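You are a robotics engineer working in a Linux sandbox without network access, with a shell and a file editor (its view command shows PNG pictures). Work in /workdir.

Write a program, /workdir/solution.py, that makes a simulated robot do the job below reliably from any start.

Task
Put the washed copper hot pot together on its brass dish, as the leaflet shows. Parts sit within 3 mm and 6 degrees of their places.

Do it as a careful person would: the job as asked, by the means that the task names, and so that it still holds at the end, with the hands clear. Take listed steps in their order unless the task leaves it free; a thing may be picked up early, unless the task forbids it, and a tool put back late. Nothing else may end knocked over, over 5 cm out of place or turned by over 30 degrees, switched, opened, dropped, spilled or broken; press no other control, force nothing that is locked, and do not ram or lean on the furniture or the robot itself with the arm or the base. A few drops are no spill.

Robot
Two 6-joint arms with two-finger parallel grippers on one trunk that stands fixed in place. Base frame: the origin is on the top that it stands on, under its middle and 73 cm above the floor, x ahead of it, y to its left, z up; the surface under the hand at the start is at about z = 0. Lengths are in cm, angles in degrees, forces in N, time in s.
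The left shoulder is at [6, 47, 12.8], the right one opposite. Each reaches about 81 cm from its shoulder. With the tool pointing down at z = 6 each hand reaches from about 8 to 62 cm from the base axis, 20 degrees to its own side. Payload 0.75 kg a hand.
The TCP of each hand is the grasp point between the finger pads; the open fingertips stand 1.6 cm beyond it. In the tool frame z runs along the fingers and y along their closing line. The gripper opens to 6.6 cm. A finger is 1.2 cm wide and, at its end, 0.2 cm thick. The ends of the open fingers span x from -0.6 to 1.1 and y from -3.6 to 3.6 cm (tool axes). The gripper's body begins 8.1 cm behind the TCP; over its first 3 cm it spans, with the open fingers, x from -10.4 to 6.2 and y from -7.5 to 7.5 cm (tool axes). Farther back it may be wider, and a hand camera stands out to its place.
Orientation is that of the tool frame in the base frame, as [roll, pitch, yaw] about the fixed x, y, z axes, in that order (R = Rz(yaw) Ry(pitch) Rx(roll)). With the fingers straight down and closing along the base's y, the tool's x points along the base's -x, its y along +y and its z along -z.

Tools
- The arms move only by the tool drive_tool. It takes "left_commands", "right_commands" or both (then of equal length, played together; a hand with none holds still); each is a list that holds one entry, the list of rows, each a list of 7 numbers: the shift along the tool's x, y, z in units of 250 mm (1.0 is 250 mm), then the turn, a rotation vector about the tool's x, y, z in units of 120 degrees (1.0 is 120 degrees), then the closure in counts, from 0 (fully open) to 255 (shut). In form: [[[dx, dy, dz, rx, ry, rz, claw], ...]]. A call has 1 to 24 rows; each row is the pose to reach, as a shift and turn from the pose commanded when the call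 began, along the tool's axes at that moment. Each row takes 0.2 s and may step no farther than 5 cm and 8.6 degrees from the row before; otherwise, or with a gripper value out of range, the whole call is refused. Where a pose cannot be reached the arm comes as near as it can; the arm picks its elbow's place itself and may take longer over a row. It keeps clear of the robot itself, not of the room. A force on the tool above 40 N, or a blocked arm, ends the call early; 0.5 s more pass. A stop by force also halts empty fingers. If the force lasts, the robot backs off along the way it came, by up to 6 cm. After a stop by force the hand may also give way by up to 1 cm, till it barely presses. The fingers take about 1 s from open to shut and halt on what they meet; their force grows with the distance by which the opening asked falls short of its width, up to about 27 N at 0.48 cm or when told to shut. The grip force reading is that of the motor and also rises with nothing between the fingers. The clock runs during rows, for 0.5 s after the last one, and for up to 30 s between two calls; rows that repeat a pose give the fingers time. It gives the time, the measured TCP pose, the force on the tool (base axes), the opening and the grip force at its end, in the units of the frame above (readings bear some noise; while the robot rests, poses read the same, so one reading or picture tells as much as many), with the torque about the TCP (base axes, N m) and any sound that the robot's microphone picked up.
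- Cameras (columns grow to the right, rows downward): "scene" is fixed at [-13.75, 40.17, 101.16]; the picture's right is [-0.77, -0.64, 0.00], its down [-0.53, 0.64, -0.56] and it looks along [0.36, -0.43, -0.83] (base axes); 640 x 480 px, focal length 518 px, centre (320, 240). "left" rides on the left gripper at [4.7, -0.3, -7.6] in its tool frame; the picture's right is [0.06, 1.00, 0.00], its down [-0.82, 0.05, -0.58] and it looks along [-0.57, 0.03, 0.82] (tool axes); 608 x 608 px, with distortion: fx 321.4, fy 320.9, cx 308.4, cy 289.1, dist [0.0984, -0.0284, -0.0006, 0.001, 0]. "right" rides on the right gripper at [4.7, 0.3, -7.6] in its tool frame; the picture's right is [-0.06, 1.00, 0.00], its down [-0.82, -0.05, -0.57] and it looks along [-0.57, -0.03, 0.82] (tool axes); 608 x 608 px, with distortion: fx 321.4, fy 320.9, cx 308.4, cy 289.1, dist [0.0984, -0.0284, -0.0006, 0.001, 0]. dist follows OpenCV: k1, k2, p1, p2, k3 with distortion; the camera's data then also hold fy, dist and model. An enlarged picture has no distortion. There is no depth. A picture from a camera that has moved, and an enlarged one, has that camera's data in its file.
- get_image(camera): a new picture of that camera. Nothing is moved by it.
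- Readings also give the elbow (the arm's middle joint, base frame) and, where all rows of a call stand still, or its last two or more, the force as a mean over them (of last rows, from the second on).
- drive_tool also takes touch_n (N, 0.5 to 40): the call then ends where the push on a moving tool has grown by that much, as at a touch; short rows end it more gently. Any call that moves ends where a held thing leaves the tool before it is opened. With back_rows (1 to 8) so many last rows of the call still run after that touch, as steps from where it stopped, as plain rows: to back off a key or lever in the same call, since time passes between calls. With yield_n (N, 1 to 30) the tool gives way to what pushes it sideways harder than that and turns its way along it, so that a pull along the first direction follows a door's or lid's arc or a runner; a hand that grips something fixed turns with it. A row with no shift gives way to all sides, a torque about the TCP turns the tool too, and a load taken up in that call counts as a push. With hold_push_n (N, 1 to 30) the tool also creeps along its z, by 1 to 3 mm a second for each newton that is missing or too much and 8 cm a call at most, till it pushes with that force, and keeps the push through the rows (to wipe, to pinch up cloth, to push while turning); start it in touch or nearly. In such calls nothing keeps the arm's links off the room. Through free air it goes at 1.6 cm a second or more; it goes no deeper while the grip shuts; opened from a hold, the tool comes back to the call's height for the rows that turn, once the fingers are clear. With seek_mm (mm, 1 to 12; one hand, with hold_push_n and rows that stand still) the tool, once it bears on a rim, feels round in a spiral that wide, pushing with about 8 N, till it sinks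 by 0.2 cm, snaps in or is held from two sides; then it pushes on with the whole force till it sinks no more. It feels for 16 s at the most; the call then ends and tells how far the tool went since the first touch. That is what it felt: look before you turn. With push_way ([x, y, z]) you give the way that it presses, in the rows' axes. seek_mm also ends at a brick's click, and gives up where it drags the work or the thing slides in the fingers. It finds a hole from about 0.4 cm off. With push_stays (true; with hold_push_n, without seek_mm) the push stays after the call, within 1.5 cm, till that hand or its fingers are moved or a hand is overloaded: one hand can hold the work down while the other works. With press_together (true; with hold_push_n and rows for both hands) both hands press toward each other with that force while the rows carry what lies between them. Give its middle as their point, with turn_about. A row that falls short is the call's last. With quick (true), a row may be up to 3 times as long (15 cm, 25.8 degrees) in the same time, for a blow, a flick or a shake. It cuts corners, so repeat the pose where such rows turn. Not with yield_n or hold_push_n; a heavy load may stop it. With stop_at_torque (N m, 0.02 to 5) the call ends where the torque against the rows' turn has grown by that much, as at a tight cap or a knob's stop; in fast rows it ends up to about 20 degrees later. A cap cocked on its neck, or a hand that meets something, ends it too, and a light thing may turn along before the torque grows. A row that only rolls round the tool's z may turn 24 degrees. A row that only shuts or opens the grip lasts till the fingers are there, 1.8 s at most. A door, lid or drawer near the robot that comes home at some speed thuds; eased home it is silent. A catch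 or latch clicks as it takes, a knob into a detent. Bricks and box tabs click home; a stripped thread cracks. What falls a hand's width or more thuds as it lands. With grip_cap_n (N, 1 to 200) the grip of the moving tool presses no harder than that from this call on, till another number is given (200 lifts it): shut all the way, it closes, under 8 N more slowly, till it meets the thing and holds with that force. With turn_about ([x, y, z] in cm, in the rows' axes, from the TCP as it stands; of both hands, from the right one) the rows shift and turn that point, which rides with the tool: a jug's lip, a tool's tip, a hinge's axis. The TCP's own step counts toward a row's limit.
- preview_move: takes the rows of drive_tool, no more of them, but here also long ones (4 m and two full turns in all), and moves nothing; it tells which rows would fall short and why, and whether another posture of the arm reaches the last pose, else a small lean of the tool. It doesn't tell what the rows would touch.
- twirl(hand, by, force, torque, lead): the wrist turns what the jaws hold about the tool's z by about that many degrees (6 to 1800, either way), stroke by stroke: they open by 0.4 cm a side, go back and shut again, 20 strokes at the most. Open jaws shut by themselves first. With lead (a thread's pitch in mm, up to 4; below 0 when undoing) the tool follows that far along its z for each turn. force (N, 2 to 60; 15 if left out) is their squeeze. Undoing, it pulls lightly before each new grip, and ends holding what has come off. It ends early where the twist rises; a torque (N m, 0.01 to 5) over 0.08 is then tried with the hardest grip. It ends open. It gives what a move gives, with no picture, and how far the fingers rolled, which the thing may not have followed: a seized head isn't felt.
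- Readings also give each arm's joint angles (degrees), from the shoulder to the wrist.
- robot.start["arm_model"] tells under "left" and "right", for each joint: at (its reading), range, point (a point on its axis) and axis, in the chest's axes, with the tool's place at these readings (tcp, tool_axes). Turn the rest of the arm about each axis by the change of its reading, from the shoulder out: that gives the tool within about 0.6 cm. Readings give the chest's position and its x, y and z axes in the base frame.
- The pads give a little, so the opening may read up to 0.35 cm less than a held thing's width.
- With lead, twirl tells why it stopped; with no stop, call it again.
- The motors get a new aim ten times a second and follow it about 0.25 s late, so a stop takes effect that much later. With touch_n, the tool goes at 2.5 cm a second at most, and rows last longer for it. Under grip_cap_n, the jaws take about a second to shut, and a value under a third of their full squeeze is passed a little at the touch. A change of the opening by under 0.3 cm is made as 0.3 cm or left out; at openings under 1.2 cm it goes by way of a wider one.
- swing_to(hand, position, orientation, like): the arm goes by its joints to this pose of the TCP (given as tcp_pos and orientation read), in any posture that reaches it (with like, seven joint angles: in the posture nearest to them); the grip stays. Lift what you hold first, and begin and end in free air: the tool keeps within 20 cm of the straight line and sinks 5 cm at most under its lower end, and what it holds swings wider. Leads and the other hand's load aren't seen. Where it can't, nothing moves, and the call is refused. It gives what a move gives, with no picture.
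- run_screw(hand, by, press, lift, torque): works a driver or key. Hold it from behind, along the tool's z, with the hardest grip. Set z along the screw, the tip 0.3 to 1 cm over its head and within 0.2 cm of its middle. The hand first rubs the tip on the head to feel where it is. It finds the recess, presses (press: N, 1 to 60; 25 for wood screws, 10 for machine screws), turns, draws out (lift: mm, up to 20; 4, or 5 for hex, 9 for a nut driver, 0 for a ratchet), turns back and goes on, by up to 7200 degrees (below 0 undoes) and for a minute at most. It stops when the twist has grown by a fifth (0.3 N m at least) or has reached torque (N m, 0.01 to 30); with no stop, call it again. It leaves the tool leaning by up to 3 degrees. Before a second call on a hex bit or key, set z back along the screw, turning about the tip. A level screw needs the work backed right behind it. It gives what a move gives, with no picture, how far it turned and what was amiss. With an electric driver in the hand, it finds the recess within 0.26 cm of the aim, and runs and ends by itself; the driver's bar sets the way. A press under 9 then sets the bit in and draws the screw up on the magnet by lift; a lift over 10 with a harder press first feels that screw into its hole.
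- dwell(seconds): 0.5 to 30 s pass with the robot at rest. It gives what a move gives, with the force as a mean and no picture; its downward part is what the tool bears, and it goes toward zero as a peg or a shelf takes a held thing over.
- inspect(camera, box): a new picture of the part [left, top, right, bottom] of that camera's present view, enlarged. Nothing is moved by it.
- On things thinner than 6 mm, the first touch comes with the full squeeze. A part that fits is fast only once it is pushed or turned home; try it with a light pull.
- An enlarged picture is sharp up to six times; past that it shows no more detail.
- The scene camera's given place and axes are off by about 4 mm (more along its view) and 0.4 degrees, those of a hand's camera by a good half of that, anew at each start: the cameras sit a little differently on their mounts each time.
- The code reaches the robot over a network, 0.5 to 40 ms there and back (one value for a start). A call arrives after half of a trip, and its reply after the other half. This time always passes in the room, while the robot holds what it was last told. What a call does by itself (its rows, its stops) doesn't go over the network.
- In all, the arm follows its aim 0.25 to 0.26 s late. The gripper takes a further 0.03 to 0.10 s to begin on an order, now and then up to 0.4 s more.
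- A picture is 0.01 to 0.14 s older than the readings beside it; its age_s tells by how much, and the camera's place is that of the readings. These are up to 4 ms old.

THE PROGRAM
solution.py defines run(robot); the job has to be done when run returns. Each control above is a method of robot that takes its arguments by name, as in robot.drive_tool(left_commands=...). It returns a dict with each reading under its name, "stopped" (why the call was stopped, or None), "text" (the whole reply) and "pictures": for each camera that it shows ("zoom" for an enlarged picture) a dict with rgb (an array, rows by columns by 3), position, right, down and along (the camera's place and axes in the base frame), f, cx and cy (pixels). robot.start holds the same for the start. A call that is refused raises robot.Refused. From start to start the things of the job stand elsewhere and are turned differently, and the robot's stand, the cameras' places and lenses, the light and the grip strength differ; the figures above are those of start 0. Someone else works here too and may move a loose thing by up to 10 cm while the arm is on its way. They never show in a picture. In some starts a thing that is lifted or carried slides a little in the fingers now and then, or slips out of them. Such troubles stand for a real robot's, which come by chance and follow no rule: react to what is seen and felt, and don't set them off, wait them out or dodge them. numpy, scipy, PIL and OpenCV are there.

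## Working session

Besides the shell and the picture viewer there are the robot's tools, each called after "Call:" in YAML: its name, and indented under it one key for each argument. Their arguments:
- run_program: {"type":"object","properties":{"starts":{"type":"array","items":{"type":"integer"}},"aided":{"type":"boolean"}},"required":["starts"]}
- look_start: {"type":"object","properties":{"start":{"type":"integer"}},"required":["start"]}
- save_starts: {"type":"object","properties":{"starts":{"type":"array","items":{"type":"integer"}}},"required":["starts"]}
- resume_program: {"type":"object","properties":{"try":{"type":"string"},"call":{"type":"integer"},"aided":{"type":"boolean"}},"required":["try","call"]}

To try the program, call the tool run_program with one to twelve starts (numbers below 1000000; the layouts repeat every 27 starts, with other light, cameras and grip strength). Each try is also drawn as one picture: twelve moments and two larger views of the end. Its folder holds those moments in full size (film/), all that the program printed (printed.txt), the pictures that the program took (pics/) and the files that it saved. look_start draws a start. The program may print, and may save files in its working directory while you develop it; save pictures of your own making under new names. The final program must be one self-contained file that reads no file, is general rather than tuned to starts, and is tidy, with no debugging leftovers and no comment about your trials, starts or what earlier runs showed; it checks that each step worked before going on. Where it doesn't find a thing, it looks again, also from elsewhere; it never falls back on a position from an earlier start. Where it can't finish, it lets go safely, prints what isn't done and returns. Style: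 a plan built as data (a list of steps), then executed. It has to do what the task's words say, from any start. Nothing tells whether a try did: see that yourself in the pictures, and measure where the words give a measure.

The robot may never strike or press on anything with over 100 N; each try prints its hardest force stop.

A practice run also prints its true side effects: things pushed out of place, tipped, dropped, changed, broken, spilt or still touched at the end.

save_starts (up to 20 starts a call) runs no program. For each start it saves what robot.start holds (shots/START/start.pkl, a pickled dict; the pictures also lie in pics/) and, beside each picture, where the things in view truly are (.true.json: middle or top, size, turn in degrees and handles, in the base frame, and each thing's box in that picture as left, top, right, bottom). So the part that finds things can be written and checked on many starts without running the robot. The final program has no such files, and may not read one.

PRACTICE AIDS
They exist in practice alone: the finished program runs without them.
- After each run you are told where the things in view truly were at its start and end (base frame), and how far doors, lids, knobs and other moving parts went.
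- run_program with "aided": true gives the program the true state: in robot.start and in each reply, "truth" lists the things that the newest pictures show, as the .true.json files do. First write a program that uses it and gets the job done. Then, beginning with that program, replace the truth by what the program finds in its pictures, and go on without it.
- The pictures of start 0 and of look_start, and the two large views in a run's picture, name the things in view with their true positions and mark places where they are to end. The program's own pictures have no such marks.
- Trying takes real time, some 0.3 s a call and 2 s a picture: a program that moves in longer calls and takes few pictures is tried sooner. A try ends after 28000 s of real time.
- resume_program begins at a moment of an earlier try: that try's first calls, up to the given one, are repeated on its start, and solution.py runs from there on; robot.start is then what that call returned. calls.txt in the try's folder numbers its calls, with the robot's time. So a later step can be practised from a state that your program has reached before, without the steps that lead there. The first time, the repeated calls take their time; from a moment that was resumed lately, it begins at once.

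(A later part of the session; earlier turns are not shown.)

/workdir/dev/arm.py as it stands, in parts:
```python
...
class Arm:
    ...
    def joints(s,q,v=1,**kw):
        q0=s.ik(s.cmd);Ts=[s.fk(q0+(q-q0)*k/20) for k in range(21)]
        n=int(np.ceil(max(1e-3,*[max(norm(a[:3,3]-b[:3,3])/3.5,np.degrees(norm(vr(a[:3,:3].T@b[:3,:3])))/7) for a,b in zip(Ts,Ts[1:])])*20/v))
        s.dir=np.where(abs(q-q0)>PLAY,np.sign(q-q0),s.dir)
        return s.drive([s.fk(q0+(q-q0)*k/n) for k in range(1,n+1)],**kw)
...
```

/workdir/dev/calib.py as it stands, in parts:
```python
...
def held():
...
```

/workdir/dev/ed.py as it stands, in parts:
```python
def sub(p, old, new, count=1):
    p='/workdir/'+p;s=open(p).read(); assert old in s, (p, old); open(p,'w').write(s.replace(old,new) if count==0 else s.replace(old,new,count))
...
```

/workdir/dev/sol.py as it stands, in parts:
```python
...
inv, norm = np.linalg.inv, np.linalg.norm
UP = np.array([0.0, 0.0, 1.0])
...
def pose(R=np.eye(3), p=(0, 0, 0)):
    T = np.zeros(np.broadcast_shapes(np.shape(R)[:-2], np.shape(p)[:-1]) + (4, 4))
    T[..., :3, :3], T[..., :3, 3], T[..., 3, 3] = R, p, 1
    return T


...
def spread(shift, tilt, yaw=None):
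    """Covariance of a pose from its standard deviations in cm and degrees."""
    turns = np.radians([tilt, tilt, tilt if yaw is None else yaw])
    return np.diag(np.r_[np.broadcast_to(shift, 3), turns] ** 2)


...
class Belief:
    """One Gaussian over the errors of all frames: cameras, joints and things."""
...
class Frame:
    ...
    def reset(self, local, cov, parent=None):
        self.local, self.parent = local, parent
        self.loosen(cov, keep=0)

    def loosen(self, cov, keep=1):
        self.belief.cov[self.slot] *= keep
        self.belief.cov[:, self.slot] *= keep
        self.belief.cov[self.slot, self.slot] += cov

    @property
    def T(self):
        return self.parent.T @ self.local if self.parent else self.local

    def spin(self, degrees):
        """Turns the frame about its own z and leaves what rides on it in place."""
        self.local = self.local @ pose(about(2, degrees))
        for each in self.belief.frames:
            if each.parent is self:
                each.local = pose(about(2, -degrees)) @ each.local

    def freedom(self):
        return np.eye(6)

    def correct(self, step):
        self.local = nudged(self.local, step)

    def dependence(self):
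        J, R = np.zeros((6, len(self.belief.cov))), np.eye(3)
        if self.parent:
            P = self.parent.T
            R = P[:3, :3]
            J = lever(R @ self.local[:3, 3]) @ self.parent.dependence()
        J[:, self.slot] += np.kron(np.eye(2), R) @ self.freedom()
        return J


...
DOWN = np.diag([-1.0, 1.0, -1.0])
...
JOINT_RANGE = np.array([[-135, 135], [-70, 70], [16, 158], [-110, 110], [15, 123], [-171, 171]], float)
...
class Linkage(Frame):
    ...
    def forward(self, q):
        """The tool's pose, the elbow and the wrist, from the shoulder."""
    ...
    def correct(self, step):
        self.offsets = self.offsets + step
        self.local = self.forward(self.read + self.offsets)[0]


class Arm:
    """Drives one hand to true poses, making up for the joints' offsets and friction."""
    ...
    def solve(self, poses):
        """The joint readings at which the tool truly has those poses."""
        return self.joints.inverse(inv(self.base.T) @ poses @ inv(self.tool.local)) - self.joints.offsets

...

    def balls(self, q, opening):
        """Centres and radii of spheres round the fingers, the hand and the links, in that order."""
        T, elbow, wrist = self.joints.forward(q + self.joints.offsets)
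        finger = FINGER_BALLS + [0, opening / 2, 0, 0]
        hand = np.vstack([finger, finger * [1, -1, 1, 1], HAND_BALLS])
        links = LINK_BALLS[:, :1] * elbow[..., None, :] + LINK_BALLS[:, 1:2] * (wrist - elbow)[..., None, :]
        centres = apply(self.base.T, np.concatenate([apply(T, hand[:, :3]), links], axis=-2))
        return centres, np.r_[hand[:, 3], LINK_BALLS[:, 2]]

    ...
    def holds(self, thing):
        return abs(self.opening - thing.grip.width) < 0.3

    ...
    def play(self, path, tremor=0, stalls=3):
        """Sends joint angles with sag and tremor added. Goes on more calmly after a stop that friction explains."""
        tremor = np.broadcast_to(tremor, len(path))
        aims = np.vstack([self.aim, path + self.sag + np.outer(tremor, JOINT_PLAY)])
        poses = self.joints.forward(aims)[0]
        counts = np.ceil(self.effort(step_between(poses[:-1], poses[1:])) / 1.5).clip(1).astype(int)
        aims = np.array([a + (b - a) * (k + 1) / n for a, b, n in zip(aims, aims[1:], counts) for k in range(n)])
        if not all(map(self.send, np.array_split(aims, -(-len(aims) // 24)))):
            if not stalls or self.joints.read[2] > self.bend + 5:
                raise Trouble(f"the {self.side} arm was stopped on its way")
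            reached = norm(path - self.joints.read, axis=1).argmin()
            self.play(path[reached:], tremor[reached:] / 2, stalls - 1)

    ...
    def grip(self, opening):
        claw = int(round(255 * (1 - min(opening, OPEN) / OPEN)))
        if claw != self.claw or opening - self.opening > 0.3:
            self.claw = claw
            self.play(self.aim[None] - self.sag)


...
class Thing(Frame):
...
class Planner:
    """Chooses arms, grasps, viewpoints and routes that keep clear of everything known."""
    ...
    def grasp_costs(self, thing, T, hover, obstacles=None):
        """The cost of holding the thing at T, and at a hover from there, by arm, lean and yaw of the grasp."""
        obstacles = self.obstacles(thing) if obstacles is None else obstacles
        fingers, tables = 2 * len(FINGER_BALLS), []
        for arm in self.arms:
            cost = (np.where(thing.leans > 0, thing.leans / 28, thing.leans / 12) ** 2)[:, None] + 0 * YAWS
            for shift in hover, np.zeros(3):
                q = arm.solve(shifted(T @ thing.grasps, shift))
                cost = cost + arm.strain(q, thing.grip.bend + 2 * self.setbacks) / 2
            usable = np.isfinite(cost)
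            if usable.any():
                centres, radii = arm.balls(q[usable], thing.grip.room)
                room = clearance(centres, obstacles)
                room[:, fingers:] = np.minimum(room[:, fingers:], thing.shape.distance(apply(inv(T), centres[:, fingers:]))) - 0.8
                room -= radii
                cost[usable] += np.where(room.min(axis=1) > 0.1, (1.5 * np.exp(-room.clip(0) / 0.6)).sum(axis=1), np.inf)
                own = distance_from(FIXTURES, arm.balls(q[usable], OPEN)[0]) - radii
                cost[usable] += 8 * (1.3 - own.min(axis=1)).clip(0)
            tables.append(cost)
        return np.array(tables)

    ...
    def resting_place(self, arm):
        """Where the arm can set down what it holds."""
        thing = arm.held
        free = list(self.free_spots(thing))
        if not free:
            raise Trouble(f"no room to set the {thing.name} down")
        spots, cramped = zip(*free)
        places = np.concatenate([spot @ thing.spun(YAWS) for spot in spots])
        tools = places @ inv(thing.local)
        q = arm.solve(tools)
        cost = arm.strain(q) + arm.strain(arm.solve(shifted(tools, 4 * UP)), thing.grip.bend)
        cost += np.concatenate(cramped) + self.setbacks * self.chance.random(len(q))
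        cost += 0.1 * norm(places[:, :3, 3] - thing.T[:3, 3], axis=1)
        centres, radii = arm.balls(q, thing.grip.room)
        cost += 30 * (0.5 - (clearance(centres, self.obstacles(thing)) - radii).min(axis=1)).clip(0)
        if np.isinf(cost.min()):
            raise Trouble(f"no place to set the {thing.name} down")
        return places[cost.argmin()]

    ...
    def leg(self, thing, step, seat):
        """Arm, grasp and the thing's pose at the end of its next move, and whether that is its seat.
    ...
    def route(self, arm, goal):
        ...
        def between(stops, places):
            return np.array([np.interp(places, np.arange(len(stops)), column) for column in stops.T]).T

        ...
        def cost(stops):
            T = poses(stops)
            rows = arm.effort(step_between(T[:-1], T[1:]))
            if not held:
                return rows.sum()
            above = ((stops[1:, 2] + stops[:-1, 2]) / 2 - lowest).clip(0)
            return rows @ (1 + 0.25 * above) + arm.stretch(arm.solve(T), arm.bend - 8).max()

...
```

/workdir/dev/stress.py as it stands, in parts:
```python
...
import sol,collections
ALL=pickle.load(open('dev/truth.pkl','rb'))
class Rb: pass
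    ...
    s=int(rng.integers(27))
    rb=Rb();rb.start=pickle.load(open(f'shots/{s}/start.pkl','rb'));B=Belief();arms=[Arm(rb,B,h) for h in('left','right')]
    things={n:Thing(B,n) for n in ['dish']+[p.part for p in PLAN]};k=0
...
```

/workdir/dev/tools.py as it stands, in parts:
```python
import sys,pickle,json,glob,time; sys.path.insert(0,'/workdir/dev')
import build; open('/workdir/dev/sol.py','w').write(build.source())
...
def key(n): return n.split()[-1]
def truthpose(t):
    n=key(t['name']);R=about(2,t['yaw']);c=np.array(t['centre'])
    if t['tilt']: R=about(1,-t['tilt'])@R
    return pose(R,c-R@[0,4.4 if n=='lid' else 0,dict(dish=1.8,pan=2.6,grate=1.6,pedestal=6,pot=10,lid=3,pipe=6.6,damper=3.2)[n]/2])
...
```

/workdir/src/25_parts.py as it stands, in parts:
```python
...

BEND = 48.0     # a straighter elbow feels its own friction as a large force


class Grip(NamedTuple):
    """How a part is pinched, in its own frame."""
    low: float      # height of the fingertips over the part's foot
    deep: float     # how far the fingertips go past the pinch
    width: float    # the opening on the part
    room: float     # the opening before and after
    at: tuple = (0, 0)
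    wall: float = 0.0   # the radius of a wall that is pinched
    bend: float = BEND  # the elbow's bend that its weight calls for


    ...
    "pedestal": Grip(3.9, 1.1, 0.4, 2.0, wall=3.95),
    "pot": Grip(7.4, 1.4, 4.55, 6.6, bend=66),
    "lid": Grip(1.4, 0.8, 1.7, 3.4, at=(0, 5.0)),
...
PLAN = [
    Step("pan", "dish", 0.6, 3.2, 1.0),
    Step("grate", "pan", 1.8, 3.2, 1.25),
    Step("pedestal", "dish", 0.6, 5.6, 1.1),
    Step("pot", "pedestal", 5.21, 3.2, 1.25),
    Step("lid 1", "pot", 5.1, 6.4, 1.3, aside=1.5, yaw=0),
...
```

```bash
cd /workdir; cp -r src /tmp/src_028; cat > /tmp/e.py <<'E'
import sys; sys.path.insert(0,'/workdir/dev')
from ed import *
sub('src/25_parts.py','''BEND = 48.0     # a straighter elbow feels its own friction as a large force
''','''class Load(NamedTuple):
    """The postures in which an arm bears a weight with ease."""
    bend: float = 48.0      # a straighter elbow feels its own friction as a large force
    reach: float = np.inf   # farther out, the shoulder hardly lifts it
''')
sub('src/25_parts.py',"""    bend: float = BEND  # the elbow's bend that its weight calls for
""","""    load: Load = Load()
""")
sub('src/25_parts.py','bend=66)','load=Load(66, 50))')
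between('src/50_arm.py','''    @property
    def bend(self):''','''    def balls(''','''    @property
    def load(self):
        return self.held.grip.load if self.held else Load()

    def stretch(self, q, load, ease=0):
        """The cost of an elbow that is too straight for the load, less an ease, and of a hand too far out."""
        T, _, wrist = self.joints.forward(q)
        reach = (norm(T[..., :2, 3], axis=-1) + norm(wrist[..., :2], axis=-1)) / 2
        return ((load.bend - ease - q[..., 2]).clip(0) / 6) ** 2 + ((reach - load.reach).clip(0) / 1.2) ** 2

    def strain(self, q, load=Load(), ease=0):
        """How awkward a posture is with that load; infinite beyond the joints' ranges."""
        room = np.minimum(q - JOINT_RANGE[:, 0], JOINT_RANGE[:, 1] - q)
        cost = (6 * np.exp(-room.clip(0) / [5, 5, 14, 15, 9, 10])).sum(axis=-1) + (abs(q[..., 3]) + abs(q[..., 5])) / 200
        return np.where((room > 0).all(axis=-1), cost + self.stretch(q, load, ease), np.inf)

    def overstretched(self, q):
        """Whether the elbow is so straight that its friction would stop the arm with what it holds."""
        return q[..., 2] < (self.load.bend - 24 if self.held else JOINT_RANGE[2, 0])

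''')
sub('src/50_arm.py','self.bend + 5','self.load.bend + 5')
sub('src/60_world.py','arm.strain(q, thing.grip.bend + 2 * self.setbacks)','arm.strain(q, thing.grip.load, -2 * self.setbacks)')
sub('src/60_world.py','4 * UP)), thing.grip.bend)','4 * UP)), arm.load)')
sub('src/60_world.py','arm.stretch(arm.solve(T), arm.bend - 8)','arm.stretch(arm.solve(T), arm.load, 8)')
E
python3 /tmp/e.py; cat dev/sol.py; cat > dev/potplan.py <<'E'
from tools import *
import sol
ALL=pickle.load(open('dev/truth.pkl','rb'))
class Rb: pass
def put(arm,T):
    q=arm.solve(T);arm.joints.read=q;arm.joints.correct(0)
def park(arm): return pose(DOWN,arm.shoulder[:3,3]+[21,0,13])
def m(arm,T):
    q=arm.solve(T); F,_,w=arm.joints.forward(q); return f'm={(norm(F[:2,3])+norm(w[:2]))/2:.0f} b={q[2]:.0f}'
for s in range(27):
    rb=Rb();rb.start=pickle.load(open(f'shots/{s}/start.pkl','rb'));B=Belief();arms=[Arm(rb,B,h) for h in('left','right')]
    things={n:Thing(B,n) for n in ['dish']+[p.part for p in PLAN]};k=0
    for t in ALL[s]:
        n=key(t['name'])
        if n=='lid': k+=1;n=f'lid {k}'
        if n in things: things[n].local=truthpose(t);things[n].known=True
    P=Planner(arms,things)
    for a in arms: put(a,park(a));a.opening=6.6
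    for step in PLAN[:3]:
        things[step.part].reset(things[step.on].T@pose(p=step.rise*UP),spread(1,1));things[step.part].known=True
    step=PLAN[3];th=things['pot'];seat=things[step.on].T@pose(p=step.rise*UP); out=f'{s} dish {things["dish"].T[:2,3].round()} pot {th.T[:2,3].round()}'
    try:
        for it in range(3):
            arm,G,T,final=P.leg(th,step,seat)
            out+=f' | {arm.side[0]} lean {np.degrees(np.arcsin(G[2,0])):.0f} {m(arm,th.T@G)} -> {T[:2,3].round() if not final else ""} {m(arm,T@G)}'
            th.local=T
            if final: break
    except Trouble as e: out+=str(e)
    print(out,flush=True)
E
export OMP_NUM_THREADS=1; PYTHONPATH=dev timeout 500 python3 dev/potplan.py
```

```text
"""Puts the copper hot pot together on its brass dish.

PLAN lists the steps. The parts are found by laying models of their edges on the pictures. One Gaussian belief holds
the errors of the cameras, the joints and the parts, so that each picture also corrects the arms. While one hand
lowers a part into its seat, the camera of the other watches from the side.
Lengths are in cm and angles in degrees; rotation vectors are in radians.
"""
from itertools import product
from typing import NamedTuple

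import cv2
import numpy as np
from scipy.ndimage import gaussian_filter1d
from scipy.spatial import ConvexHull
from scipy.spatial.transform import Rotation

inv, norm = np.linalg.inv, np.linalg.norm
UP = np.array([0.0, 0.0, 1.0])


class Trouble(Exception):
    """A move or a check did not go as planned."""


# ---------------------------------------------------------------- geometry

def turn(vectors):
    return Rotation.from_rotvec(vectors).as_matrix()


def turn_of(R):
    return Rotation.from_matrix(R).as_rotvec()


def about(axis, degrees):
    c, s = np.cos(np.radians(degrees)), np.sin(np.radians(degrees))
    R, i, j = np.zeros(np.shape(c) + (3, 3)), (axis + 1) % 3, (axis + 2) % 3
    R[..., axis, axis], R[..., i, i], R[..., i, j], R[..., j, i], R[..., j, j] = 1, c, -s, s, c
    return R


def pose(R=np.eye(3), p=(0, 0, 0)):
    T = np.zeros(np.broadcast_shapes(np.shape(R)[:-2], np.shape(p)[:-1]) + (4, 4))
    T[..., :3, :3], T[..., :3, 3], T[..., 3, 3] = R, p, 1
    return T


def apply(T, points):
    shift = T[:3, 3] if T.ndim == 2 else T[..., None, :3, 3]
    return np.asarray(points, float) @ T[..., :3, :3].swapaxes(-1, -2) + shift


def unit(v):
    v = np.asarray(v, float)
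    return v / np.maximum(norm(v, axis=-1, keepdims=True), 1e-12)


def shifted(T, shift):
    return pose(T[..., :3, :3], T[..., :3, 3] + shift)


def nudged(T, step):
    """T after a shift and a turn about its own origin, both in the outer axes."""
    return pose(turn(step[..., 3:]) @ T[:3, :3], T[:3, 3] + step[..., :3])


def step_between(A, B):
    return np.concatenate([B[..., :3, 3] - A[..., :3, 3], turn_of(B[..., :3, :3] @ A[..., :3, :3].swapaxes(-1, -2))], -1)


def angle(a, b):
    return float(np.degrees(np.arccos(np.clip(unit(a) @ unit(b), -1, 1))))


def heading(v):
    return float(np.degrees(np.arctan2(v[1], v[0])))


def wrap(degrees, period=360):
    return (degrees + period / 2) % period - period / 2


def swing(a, b):
    """The shortest turn from direction a to direction b."""
    return turn(unit(np.cross(a, b)) * np.radians(angle(a, b)))


def spread(shift, tilt, yaw=None):
    """Covariance of a pose from its standard deviations in cm and degrees."""
    turns = np.radians([tilt, tilt, tilt if yaw is None else yaw])
    return np.diag(np.r_[np.broadcast_to(shift, 3), turns] ** 2)


def lever(arm):
    """Maps a step of a frame to the step of a frame that rides on it at that offset."""
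    M = np.eye(6)
    M[:3, 3:] = np.cross(arm, np.eye(3))
    return M


# ---------------------------------------------------------------- shapes

class Lathe:
    """A turned body: a closed profile of (radius, height), optionally cut off below y = cut."""
    CELL, RIM = 0.05, 10.0

    def __init__(self, profile, at=(0, 0), cut=-np.inf, soft=()):
        self.profile, self.cut = np.array(profile, float), cut
        self.at = np.array([*at, 0.0])
        self.creases = [i for i, (r, _) in enumerate(profile) if r > 0 and i not in soft]
        cells = np.rint((self.profile + [0, self.RIM]) / self.CELL).astype(np.int32)
        outside = np.ones(cells.max(axis=0)[::-1] + int(self.RIM / self.CELL), np.uint8)
        self.field = cv2.distanceTransform(cv2.fillPoly(outside, [cells], 0), cv2.DIST_L2, 5) * self.CELL

    def distance(self, points):
        x, y, z = np.moveaxis(points - self.at, -1, 0)
        rows, columns = self.field.shape
        row = ((z + self.RIM) / self.CELL + 0.5).clip(0, rows - 1).astype(int)
        column = (np.hypot(x, y) / self.CELL + 0.5).clip(0, columns - 1).astype(int)
        return np.hypot(self.field[row, column], np.maximum(self.cut - y, 0))

    def faces(self):
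        return self.profile, np.roll(self.profile, -1, axis=0)

    def hit(self, points, eye):
        """Distance from each point to the last surface on its way to the eye, or 0."""
        a, b = self.faces()
        rise = np.where(abs(b[:, 1] - a[:, 1]) < 1e-3, 1e-3, b[:, 1] - a[:, 1])
        slope = (b[:, 0] - a[:, 0]) / rise
        p, d = (points - self.at).T[:, :, None], unit(eye - points).T[:, :, None]
        rho = a[:, 0] + slope * (p[2] - a[:, 1])
        qa = d[0] ** 2 + d[1] ** 2 - (slope * d[2]) ** 2 + 1e-12
        qb = p[0] * d[0] + p[1] * d[1] - rho * slope * d[2]
        disc = qb ** 2 - qa * (p[0] ** 2 + p[1] ** 2 - rho ** 2)
        t = (-qb + np.sqrt(abs(disc)) * np.array([1, -1])[:, None, None]) / qa
        along = (p[2] + t * d[2] - a[:, 1]) / rise
        real = (disc > 0) & (along >= 0) & (along <= 1) & (p[1] + t * d[1] > self.cut)
        return np.where(real, t, 0).max(axis=(0, 2)).clip(0)

    @staticmethod
    def rings(corners, gap):
        """Points and tangents on the circles through those corners of the profile."""
        points, tangents = [], []
        for r, z in corners:
            phi = np.linspace(0, 2 * np.pi, int(2 * np.pi * r / gap) + 6, endpoint=False)
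            points.append(np.c_[r * np.cos(phi), r * np.sin(phi), np.full(len(phi), z)])
            tangents.append(np.c_[-np.sin(phi), np.cos(phi), 0 * phi])
        return points, tangents

    def edges(self, eye, gap):
        """Points and tangents on the creases and on the outline as seen from the eye."""
        points, tangents = self.rings(self.profile[self.creases], gap)
        e = eye - self.at
        for a, b in zip(*self.faces()):
            count = int(norm(b - a) / gap + 0.5)
            if b[1] - a[1] < 0.3 or a[0] == 0 or not count:
                continue
            cosine = (a[0] + (b[0] - a[0]) / (b[1] - a[1]) * (e[2] - a[1])) / (norm(e[:2]) + 1e-9)
            for side in (-1, 1) if abs(cosine) < 0.98 else ():
                phi = np.arctan2(e[1], e[0]) + side * np.arccos(cosine)
                A, B = (np.array([r * np.cos(phi), r * np.sin(phi), z]) for r, z in (a, b))
                points.append(A + np.outer((np.arange(count) + 0.5) / count, B - A))
                tangents.append(np.tile(unit(B - A), (count, 1)))
        points, tangents = np.vstack(points), np.vstack(tangents)
        keep = points[:, 1] > self.cut
        return points[keep] + self.at, tangents[keep]

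    def skin(self):
        """A sparse cloud of points on the body's outside."""
        hull = self.profile[ConvexHull(self.profile).vertices]
        corners = [c for i, c in enumerate(hull) if not i or norm(hull[:i] - c, axis=1).min() > 0.8]
        points = np.vstack(self.rings(corners, 3.0)[0])
        return points[points[:, 1] > self.cut - 0.5] + self.at


class Shape:
    """Turned bodies, with straight edges and round bars, each given by its two ends."""
    BAR = 0.37

    def __init__(self, lathes, lines=(), bars=()):
        self.lathes = lathes
        self.lines, self.bars = (np.reshape(ends, (-1, 2, 3)) for ends in (lines, bars))
        self.round = not len(lines)
        self.skin = np.vstack([body.skin() for body in lathes] + [*self.lines, *self.bars])
        self.radius = np.hypot(*self.skin[:, :2].T).max()
        self.middle = (self.skin.min(axis=0) + self.skin.max(axis=0)) / 2
        if self.round:
            self.middle[:2] = 0
        self.span = norm(self.skin - self.middle, axis=1).max()

    def distance(self, points):
        bars = [norm(points - (a + b) / 2, axis=-1) - norm(b - a) / 2 - self.BAR for a, b in self.bars]
        return np.min([body.distance(points) for body in self.lathes] + bars, axis=0)

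    def hides(self, points, eye):
        way = unit(eye - points)
        ahead = ((self.middle - points) * way).sum(axis=1).clip(0)
        hidden = norm(points + ahead[:, None] * way - self.middle, axis=1) < self.span + 0.5
        if hidden.any():
            hidden[hidden] = sum(body.hit(points[hidden], eye) > 0.07 for body in self.lathes) > 0
        return hidden

    def edges(self, eye, gap):
        found = [body.edges(eye, gap) for body in self.lathes]
        for a, b in self.lines:
            count = int(norm(b - a) / gap * 1.5) + 1
            found.append((a + np.outer((np.arange(count) + 0.5) / count, b - a), np.tile(unit(b - a), (count, 1))))
        points, tangents = (np.vstack(column) for column in zip(*found))
        seen = ~self.hides(points, eye)
        return points[seen], tangents[seen]


class Block:
    """The convex hull of some corners."""

    def __init__(self, corners):
        self.planes = ConvexHull(np.array(corners, float)).equations

    def hides(self, points, eye):
        start = points @ self.planes[:, :3].T + self.planes[:, 3] - 0.1
        rate = (eye - points) @ self.planes[:, :3].T + 1e-12
        t = -start / rate
        enter = np.where(rate < 0, t, 0).max(axis=1).clip(0)
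        return enter < np.where(rate > 0, t, 1).min(axis=1).clip(None, 1)


class Balls:
    """Spheres, as rows of centre and radius."""

    def __init__(self, rows):
        self.centres, self.radii = rows[:, :3], rows[:, 3]

    def distance(self, points):
        return (norm(points[..., None, :] - self.centres, axis=-1) - self.radii).min(axis=-1)

    def hides(self, points, eye):
        way, to = unit(eye - points)[:, None], self.centres - points[:, None]
        ahead = (to * way).sum(axis=2).clip(0, norm(eye - points, axis=1)[:, None])
        return (norm(to - ahead[..., None] * way, axis=2) < self.radii).any(axis=1)


def knob(at, top):
    return Lathe([(0, top - 1.5), (0.65, top - 1.5), (0.87, top - 1.25), (0.87, top - 0.25), (0.65, top), (0, top)],
                 at, soft=(1, 3))


def handle(side):
    bends = [(8.3, -1.77, 4.4), (9.7, -1.6, 4.73), (10.28, -1.0, 4.75), (10.28, 1.0, 4.75), (9.7, 1.6, 4.73), (8.3, 1.77, 4.4)]
    bends = [(side * x, y, z) for x, y, z in bends]
    return [bends[i:i + 2] for i in (0, 2, 4)]


SHAPES = {
    "dish": Shape([Lathe([(0, 0), (8.24, 0), (8.29, 0.08), (8.29, 1.8), (8.01, 1.8), (7.96, 1.72), (7.94, 0.6), (4.65, 0.6),
                          (4.65, 1.25), (4.42, 1.28), (4.28, 1.11), (4.28, 0.6), (3.03, 0.6), (3.03, 1.18), (2.82, 1.17),
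                          (2.7, 1.03), (2.7, 0.6), (0, 0.6)])]),
    "pan": Shape([Lathe([(0, 0), (2.48, 0), (2.6, 0.12), (2.6, 2.6), (2.3, 2.6), (2.2, 2.5), (2.2, 0.4), (0, 0.4)])]),
    "grate": Shape([Lathe([(0, 0), (1.95, 0), (2.1, 0.17), (2.1, 0.8), (2.8, 0.8), (2.8, 1.6), (0, 1.6)])]),
    "pedestal": Shape([Lathe([(3.77, 0), (4.17, 0), (4.17, 2.1), (4.17, 4.0), (4.17, 5.97), (3.92, 5.99), (3.77, 5.83),
                              (3.77, 4.0), (3.77, 2.1)])]),
    "pot": Shape([Lathe([(3.15, 0), (3.62, 0), (3.62, 0.78), (4.4, 0.8), (6.53, 1.22), (7.76, 2.66), (8.19, 5.4),
                         (8.42, 5.47), (8.45, 5.73), (7.85, 5.73), (7.42, 2.89), (6.34, 1.59), (2.73, 1.19), (2.48, 5.35),
                         (2.97, 5.33), (2.98, 5.73), (2.32, 5.73), (2.23, 9.94), (1.92, 9.93), (2.44, 0.79), (3.15, 0.79)],
                        soft=(3, 5, 6))],
                 bars=handle(1) + handle(-1)),
    "lid": Shape([Lathe([(2.57, 0.65), (3.3, 0.65), (3.3, 0), (3.6, 0), (3.6, 0.65), (7.2, 0.65), (7.2, 0), (7.55, 0),
                         (7.55, 0.65), (8.5, 0.65), (8.5, 1.0), (2.57, 1.0)], cut=0.3), knob((0, 5.0), 3.0)],
                 lines=[((s * 2.57, 0.3, z), (s * 8.5, 0.3, z)) for s in (-1, 1) for z in (0.65, 1.0)]),
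    "pipe": Shape([Lathe([(2.4, 0), (2.7, 0), (2.69, 2.22), (2.68, 2.62), (2.23, 2.65), (2.22, 6.61), (1.97, 6.62),
                          (1.9, 6.5), (1.9, 2.3), (2.4, 2.3)])]),
    "damper": Shape([Lathe([(0, 0), (1.65, 0), (1.8, 0.17), (1.8, 0.8), (2.5, 0.8), (2.5, 1.2), (0, 1.2)]),
                     knob((0, 0), 3.2)]),
}
FINGER_EDGES = Shape([], [np.multiply(ends, (1, side, 1)) for side in (1, -1) for ends in (
    ((0.78, 3.3, 1.6), (-0.2, 3.32, 1.6)), ((0.8, 3.45, 1.6), (1.43, 4.7, -1.4)), ((-0.19, 3.3, 1.6), (-1.12, 3.3, -4.0)))])


class Look(NamedTuple):
    """How a part is told from other things."""
    colour: str
    share: float            # the share of its outline that has that colour
    sure: float             # the likeness from which a match counts
    tilts: tuple = (0,)     # how it may lean on the board's edge
    plain: tuple = None     # radius and height of a face that is evenly lit


LOOKS = {
    "dish": Look("brass", 0.6, 0.5),
    "pan": Look("black", 0.6, 0.56, (0, -14)),
    "grate": Look("black", 0.6, 0.6, (0, -14), (2.3, 1.6)),
    "pedestal": Look("copper", 0.45, 0.51),
    "pot": Look("copper", 0.12, 0.45),
    "lid": Look("copper", 0.55, 0.54),
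    "pipe": Look("copper", 0.6, 0.57, (0, -14)),
    "damper": Look("brass", 0.3, 0.5, (0, -14, -28)),
}


BEND = 48.0     # a straighter elbow feels its own friction as a large force


class Grip(NamedTuple):
    """How a part is pinched, in its own frame."""
    low: float      # height of the fingertips over the part's foot
    deep: float     # how far the fingertips go past the pinch
    width: float    # the opening on the part
    room: float     # the opening before and after
    at: tuple = (0, 0)
    wall: float = 0.0   # the radius of a wall that is pinched
    bend: float = BEND  # the elbow's bend that its weight calls for


GRIPS = {
    "pan": Grip(1.1, 0.8, 5.0, 6.6),
    "grate": Grip(0.45, 0.8, 5.49, 6.6),
    "pedestal": Grip(3.9, 1.1, 0.4, 2.0, wall=3.95),
    "pot": Grip(7.4, 1.4, 4.55, 6.6, bend=66),
    "lid": Grip(1.4, 0.8, 1.7, 3.4, at=(0, 5.0)),
    "pipe": Grip(4.0, 1.4, 4.4, 6.6),
    "damper": Grip(1.6, 0.8, 1.68, 3.4),
}


class Step(NamedTuple):
    """A part goes on another."""
    part: str
    on: str
    rise: float         # how high it sits there
    high: float         # how far over that it arrives
    low: float          # and is lined up
    aside: float = 0.0  # how far from the middle it arrives
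    yaw: float = None   # its turn, where that matters


PLAN = [
    Step("pan", "dish", 0.6, 3.2, 1.0),
    Step("grate", "pan", 1.8, 3.2, 1.25),
    Step("pedestal", "dish", 0.6, 5.6, 1.1),
    Step("pot", "pedestal", 5.21, 3.2, 1.25),
    Step("lid 1", "pot", 5.1, 6.4, 1.3, aside=1.5, yaw=0),
    Step("lid 2", "pot", 5.1, 6.4, 1.3, aside=1.5, yaw=180),
    Step("pipe", "pot", 7.75, 4.5, 2.7),
    Step("damper", "pipe", 5.8, 3.0, 1.25),
]


# ---------------------------------------------------------------- vision

def camera_pose(data):
    return pose(Rotation.from_matrix(np.c_[data["right"], data["down"], data["along"]]).as_matrix(), data["position"])


class Picture:
    """A pinhole picture with its camera's pose as the robot reads it."""
< truncated lines 355-1413 >
...arms[int(spot[1] < 0) ^ far], spot)
                for fallen in (False, True)[:1 + any(thing.last is not None for thing in self.planner.lost())]:
                    self.sight.discover(pictures, fallen=fallen)
        missing = self.planner.lost()
        if missing:
            for thing in self.planner.known(*self.stack()):
                self.lose(thing)
            raise Trouble("not found: " + ", ".join(thing.name for thing in missing))

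    def search_near(self, thing):
        """Looks round the place where a thing was last, from both sides; a dropped one may lie on the stack."""
        place = thing.last * [1, 1, 0]
        floors = [0.6] + thing.dropped * [self.top(each) for each in self.stack() if each.kind in ("dish", "grate", "lid")]
        for arm in sorted(self.arms, key=lambda arm: norm(arm.shoulder[:3, 3] - place)):
            pictures = [] if thing.known else self.overlook(arm, place)
            for fallen, floor in product((False, True)[:1 + thing.dropped], floors):
                centre, radius = (place, 30) if floor < BOARD else (self.things["dish"].middle, 8)
                self.sight.discover(pictures, floor, fallen, lambda p, margin: norm((p - centre)[:2]) < radius + margin)

    def lose(self, thing, dropped=False):
        thing.known, thing.dropped = False, dropped
        thing.reset(thing.T, spread(1, 1))

    # checking the stack

    def stack(self):
        return [self.things["dish"]] + [self.things[step.part] for step in self.built]

    @staticmethod
    def top(thing):
        return thing.T[2, 3] + thing.shape.lathes[0].profile[:, 1].max()

    def seat(self, step):
        return self.things[step.on].T @ pose(about(2, step.yaw or 0), step.rise * UP)

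    def misfit(self, step):
        """How far the part is from its seat: sideways, and in height or tilt at its rim."""
        thing = self.things[step.part]
        miss = inv(self.seat(step)) @ thing.T
        aside = norm(miss[:2, 3]) + (0 if step.yaw is None else 0.3 * thing.shape.radius * abs(miss[1, 0]))
        return aside, abs(miss[2, 3]) + thing.shape.radius * np.radians(angle(miss[:3, 2], UP))

    def sits(self, step):
        aside, height = self.misfit(step)
        return aside < 0.3 and height < 0.3 + 0.01 * self.things[step.part].shape.radius

    def watch(self, arms, step):
        """Measures a part against the stack with those arms' cameras. Returns the stacked parts found missing."""
        thing, base, dish = self.things[step.part], self.things[step.on], self.things["dish"]
        centre = (thing.middle + base.middle) / 2
        radius = max(each.shape.span + norm(each.middle - centre) for each in (thing, base))
        thing.loosen(spread(0.1, 1.2))
        dish.loosen(spread((0.05, 0.05, 0), 0, 0.3))
        marks = sorted((each for each in self.stack() if each is not thing), key=lambda each: (each is not base, -each.core))
        fits, part_seen = {each: [] for each in marks}, False
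        for arm in arms:
            picture = self.sight.snap(arm, centre, radius)
            for each in marks:
                fits[each].append(self.sight.track(picture, each))
            part_seen |= self.sight.track(picture, thing, None if part_seen else SLIDE).good()
        if not any(found.good() for own in fits.values() for found in own):
            self.lose(dish)
            raise Trouble(f"the {base.name} is not where it was")
        if not part_seen:
            if not any(arm.held is thing for arm in self.arms):
                self.lose(thing, dropped=True)
            raise Trouble(f"the {thing.name} was not seen over its seat")
        return [each for each, own in fits.items()
                if any(found.share > 0.45 for found in own) and not any(found.good(0.2) for found in own)]

    def strike_off(self, gone):
        """Takes parts that have left their seats off the list of those done."""
        for step in list(self.built):
            thing = self.things[step.part]
            if thing in gone and not any(other.on == step.part for other in self.built):
                print(f"Setback: the {thing.name} has left its seat.")
                self.built.remove(step)
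                self.lose(thing, dropped=True)

    def gauge_pot(self):
        """Finds from above how the seated pot is turned, since the lids meet along its handles."""
        pot = self.things["pot"]
        lidded = any(thing.parent is pot for thing in self.things.values())
        arms = sorted(self.arms, key=lambda arm: norm(arm.shoulder[:3, 3] - pot.middle))
        for elevation, arm in product((60, 80, 45), arms):
            self.park(self.planner.other(arm))
            if self.face(arm, pot.middle, 32, elevation, [], pot.T[:3, 0]):
                picture = self.sight.snap(arm, pot.middle, pot.shape.span + 2)
                if self.sight.track(picture, pot, NUDGE).good() and self.sight.gauge(picture, pot, 5 * lidded) or lidded:
                    return
        raise Trouble("the pot's handles were not seen")

    # handling parts

    def spot(self, arm, thing):
        picture, before = self.sight.snap(arm), thing.T
        thing.loosen(spread(0.15, 1.5))
        if not self.sight.track(picture, thing, NUDGE).good():
            self.lose(thing)
            raise Trouble(f"the {thing.name} is not where it was")
        self.sight.review(picture, thing)
        if angle(before[:3, 0], thing.T[:3, 0]) > 20:
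            raise Trouble(f"the {thing.name} is turned otherwise than it seemed")

    def pick(self, arm, thing, grasp):
        grip, tool = thing.grip, thing.T @ grasp
        clear = (thing.shape.skin[:, 2].max() - grip.low + 1.3) * UP
        self.planner.tried.append((arm, tool))
        self.park(self.planner.other(arm))
        self.travel(arm, self.planner.hover(arm, thing, tool, clear[2]))
        arm.grip(OPEN)
        self.spot(arm, thing)
        for _ in range(3):
            above = shifted(thing.T @ grasp, clear)
            arm.settle(above, within=0.2)
            self.spot(arm, thing)
            if norm(shifted(thing.T @ grasp, clear)[:3, 3] - above[:3, 3]) < 0.5:
                break
        arm.grip(grip.room)
        tool = thing.T @ grasp
        arm.settle(shifted(tool, clear), within=0.2)
        arm.glide(tool, 0.12)
        if arm.height_over(tool) < 0.7:
            arm.settle(tool, within=0.13, tries=2)
        if arm.height_over(tool) < 0.5:
            arm.grip(0)
        if not arm.holds(thing):
            arm.grip(grip.room)
            self.lose(thing)
            raise Trouble(f"the fingers did not close on the {thing.name}")
        thing.reset(inv(grasp), spread(0.2, 3), arm.tool)
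        arm.held, thing.in_scene = thing, False
        self.rise(arm, 3)
        arm.settle(shifted(tool, 3 * UP), within=0.4)

    def place(self, arm, step, goal):
        thing, base, helper = self.things[step.part], self.things[step.on], self.planner.other(arm)
        seat = inv(base.T) @ goal
        wide, high, low = step.aside, step.high, step.low

        def tool(aside, up):
            T = base.T @ seat @ pose(p=(0, aside, up)) @ inv(thing.local)
            q = arm.solve(T)
            if np.isinf(arm.strain(q)) or arm.overstretched(q):
                raise Trouble(f"the {thing.name} cannot be brought to its seat in this grip")
            return T

        def align():
            for _ in range(4):
                arm.settle(tool(0, low), thing.local[:3, 3])
                self.watch(eyes, step)
                miss = apply(tool(0, low) @ thing.local, thing.shape.skin) - apply(thing.T, thing.shape.skin)
                if norm(miss[:, :2], axis=1).max() < 0.2 and abs(miss[:, 2]).max() < 0.45:
                    return

        self.travel(arm, tool(wide, high))
        target = goal[:3, 3] + UP
        screens = [screen for screen in self.sight.screens(helper, thing, *self.stack()) if not isinstance(screen[0], Block)]
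        eyes = [helper] * self.face(helper, target, 24, 28, screens, unit(arm.camera.T[:3, 3] - target)) + [arm]
        self.watch(eyes, step)
        arm.settle(tool(wide, high), thing.local[:3, 3], within=0.2)
        arm.glide(tool(wide / 3, low + 1), 0.25)
        for _ in range(5):
            align()
            heights = [np.inf]
            for push in 0.25, 0.7, 1.2:
                arm.glide(shifted(tool(0, 0), -push * UP), 0.06)
                heights.append(arm.height_over(tool(0, 0)))
                if not 0.15 < heights[-1] < heights[-2] - 0.04:
                    break
            self.watch(eyes, step)
            if self.misfit(step)[1] < 0.3 + 0.02 * thing.shape.radius:
                break
            slope = (inv(base.T) @ thing.T)[2, 0]
            if step.yaw is not None and abs(slope) > 0.055:
                base.spin(1.3 * np.sign(slope))     # a lid's raised corner lies on a tab of the pot
            else:
                seat[:2, 3] -= 0.11 * unit((inv(base.T) @ thing.T)[:2, 3])
            arm.glide(tool(0, low), 0.15)
        else:
            raise Trouble(f"the {thing.name} did not go down into its seat")
        self.centre(arm, step, eyes, shifted(tool(0, 0), -0.1 * UP))
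        self.release(arm, base)
        for _ in range(2):
            gone = self.watch(eyes, step)
            if self.sits(step):
                local = pose(about(2, heading(thing.local[:3, 0])), (*thing.local[:2, 3], step.rise))
                thing.reset(local, spread((0.04, 0.04, 0.04), 0.25, 0.5), base)
                self.built.append(step)
                return self.strike_off(gone)
        raise Trouble(f"the {thing.name} does not sit right")

    def centre(self, arm, step, eyes, tool):
        """Eases a part that is down in its seat toward the dish's axis, so that the seats' play does not add up."""
        for _ in range(2):
            seat, axis, at = (T[:3, 3] * [1, 1, 0] for T in (self.seat(step), self.things["dish"].T, arm.held.T))
            miss = seat + unit(axis - seat) * min(norm(axis - seat), 0.12) - at
            if norm(miss) < 0.12:
                return
            tool = shifted(tool, 0.8 * miss)
            arm.glide(tool, 0.06)
            self.watch(eyes, step)

    def set_down(self, arm, goal):
        thing = arm.held
        self.travel(arm, shifted(goal, 3 * UP) @ inv(thing.local))
        picture = self.sight.snap(arm)
        self.sight.track(picture, thing, SLIDE)
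        self.sight.review(picture, thing)
        arm.settle(shifted(goal, 1.5 * UP) @ inv(thing.local), thing.local[:3, 3], within=0.3)
        arm.glide(shifted(goal, -0.8 * UP) @ inv(thing.local), 0.1)
        self.release(arm, None)

    def release(self, arm, base):
        thing, arm.held = arm.held, None
        thing.reset(inv(base.T) @ thing.T if base else thing.T, spread(0.15, 2) if base else spread(0.5, 3), base)
        arm.grip(thing.grip.room)
        self.rise(arm, thing.shape.skin[:, 2].max() - thing.grip.low + 2)
        arm.grip(OPEN)

    def let_go(self, arm):
        """Lowers what is held onto whatever lies beneath it."""
        drops = np.outer(np.arange(0, 40, 0.2), UP)
        skins = apply(arm.held.T, arm.held.shape.skin) - drops[:, None]
        touching = clearance(skins, self.planner.obstacles(arm.held)).min(axis=1) < 0.3
        try:
            arm.glide(shifted(arm.tool.T, -drops[touching.argmax()]), 0.1)
        finally:
            self.release(arm, None)

    def match_lids(self, step):
        """Gives each lid the side of the pot that is easier for it."""
        first, second = self.things["lid 1"], self.things["lid 2"]
        sources = [self.planner.source_costs(lid) for lid in (first, second)]
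        seats = [self.planner.seat_costs(first, step, self.seat(step) @ pose(about(2, yaw))) for yaw in (0, 180)]
        costs = np.minimum([[self.planner.transfer_cost(source, seat) for seat in seats] for source in sources], 200)
        if np.trace(costs[::-1]) < np.trace(costs):
            first.name, second.name = second.name, first.name
            self.things.update({lid.name: lid for lid in (first, second)})

    def assemble(self, step):
        if step.yaw is not None:
            self.gauge_pot()
            if not any(self.things[name].parent for name in ("lid 1", "lid 2")):
                self.match_lids(step)
        thing = self.things[step.part]
        for _ in range(3):
            arm, grasp, goal, final = self.planner.leg(thing, step, self.seat(step))
            self.pick(arm, thing, grasp)
            if final:
                return self.place(arm, step, goal)
            self.set_down(arm, goal)
        raise Trouble(f"found no grip to bring the {thing.name} to its seat")

    def recover(self):
        """Frees both hands: what is still held is set down on the board."""
        for arm in self.arms:
            if arm.held and not arm.holds(arm.held):
                self.lose(arm.held, dropped=True)
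                arm.held = None
            if arm.held:
                self.rise(arm, 3.5)
                self.set_down(arm, self.planner.resting_place(arm))
            else:
                arm.grip(max(arm.opening, 2))
                if self.planner.hemmed_in(arm):
                    self.rise(arm, 6)
                arm.grip(OPEN)

    def execute(self, plan):
        """Works through the steps, and after a setback frees the hands, looks again and tries anew."""
        self.planner.setbacks = 0
        while self.planner.setbacks < PATIENCE and len(self.built) < len(plan):
            try:
                if self.planner.setbacks:
                    self.recover()
                self.survey()
                self.assemble(next(step for step in plan if step not in self.built))
                self.planner.setbacks, self.planner.tried = 0, []
            except Trouble as trouble:
                print(f"Setback: {trouble}.")
                self.planner.setbacks += 1
        return [step for step in plan if step not in self.built]

    def leave(self):
        """Frees the hands and takes them away from the work."""
        for attempt in range(6):
            try:
                for arm in self.arms:
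                    if arm.held and attempt > 2:
                        self.let_go(arm)
                if self.planner.setbacks:
                    self.recover()
                for arm in self.arms:
                    self.park(arm)
                return
            except Trouble as trouble:
                print(f"Setback: {trouble}.")
                self.planner.setbacks += 1
        print("Not done: the hands are not back at rest.")


def run(robot):
    job = Job(robot)
    undone = job.execute(PLAN)
    job.leave()
    for step in undone:
        print(f"Not done: the {step.part} is not on the {step.on}.")
    if not undone:
        print("The hot pot stands assembled on its dish.")Traceback (most recent call last):
  File "/workdir/dev/potplan.py", line 1, in <module>
    from tools import *
  File "/workdir/dev/tools.py", line 3, in <module>
    from sol import *
  File "/workdir/dev/sol.py", line 11, in <module>
    import cv2
ModuleNotFoundError: No module named 'cv2'
```

```bash
cd /workdir; export OMP_NUM_THREADS=1; timeout 550 python3 dev/potplan.py 2>&1 | tail -30 | cut -c1-200
```

```text
0 dish [ 43. -15.] pot [ 37. -51.] | r lean -10 m=30 b=114 ->  m=47 b=66
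1 dish [35. -1.] pot [ 41. -24.] | r lean -30 m=41 b=91 ->  m=50 b=72
2 dish [44. -2.] pot [ 42. -30.] | r lean -40 m=34 b=119 ->  m=53 b=69
3 dish [31. -2.] pot [ 40. -26.] | r lean -20 m=37 b=105 ->  m=48 b=69
4 dish [35.  7.] pot [ 41. -24.] | r lean -50 m=40 b=98 ->  m=54 b=73
5 dish [36.  9.] pot [ 39. -17.] | r lean -50 m=44 b=84 ->  m=56 b=67
6 dish [ 32. -22.] pot [ 40. -46.] | r lean 0 m=34 b=102 ->  m=36 b=90
7 dish [42.  8.] pot [ 43. -18.] | r lean -10 m=45 b=78 -> [26. -4.] m=46 b=77 | l lean -30 m=50 b=75 ->  m=49 b=72
8 dish [ 38. -19.] pot [ 39. -42.] | r lean 0 m=34 b=102 ->  m=42 b=75
9 dish [36.  7.] pot [ 40. -15.] | r lean -50 m=47 b=78 ->  m=54 b=73
10 dish [35.  8.] pot [ 39. -28.] | r lean -50 m=37 b=106 ->  m=54 b=71
11 dish [29.  3.] pot [ 43. -25.] | r lean -30 m=42 b=87 ->  m=51 b=69
12 dish [40. 10.] pot [ 39. -28.] | r lean 0 m=38 b=93 -> [30. -8.] m=46 b=71 | l lean -40 m=54 b=72 ->  m=46 b=84
13 dish [35. -8.] pot [ 43. -33.] | r lean -20 m=36 b=106 ->  m=46 b=76
14 dish [45. -3.] pot [ 42. -38.] | r lean -40 m=37 b=98 ->  m=52 b=72
15 dish [31. -9.] pot [ 37. -49.] | r lean -10 m=30 b=112 ->  m=44 b=75
16 dish [ 40. -11.] pot [ 41. -36.] | r lean -20 m=36 b=99 ->  m=46 b=76
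17 dish [38. -2.] pot [ 43. -28.] | r lean -30 m=37 b=109 ->  m=50 b=70
18 dish [ 41. -10.] pot [ 42. -35.] | r lean -20 m=37 b=96 ->  m=48 b=71
19 dish [29. 12.] pot [ 41. -35.] | r lean 0 m=37 b=96 -> [26. -8.] m=44 b=77 | l lean -40 m=52 b=77 ->  m=39 b=95
20 dish [43. -7.] pot [ 42. -33.] | r lean -30 m=38 b=98 ->  m=49 b=73
21 dish [ 30. -11.] pot [ 42. -42.] | r lean 0 m=37 b=96 ->  m=44 b=71
22 dish [39. -5.] pot [ 42. -25.] | r lean -30 m=41 b=90 ->  m=49 b=75
23 dish [45.  4.] pot [ 41. -24.] | r lean -10 m=41 b=91 -> [26. -4.] m=46 b=77 | l lean -40 m=50 b=78 ->  m=52 b=72
24 dish [40. -7.] pot [ 43. -31.] | r lean -20 m=37 b=104 ->  m=49 b=67
25 dish [ 32. -12.] pot [ 41. -41.] | r lean 0 m=35 b=99 ->  m=43 b=72
26 dish [ 38. -10.] pot [ 40. -36.] | r lean -20 m=34 b=109 ->  m=46 b=76
```

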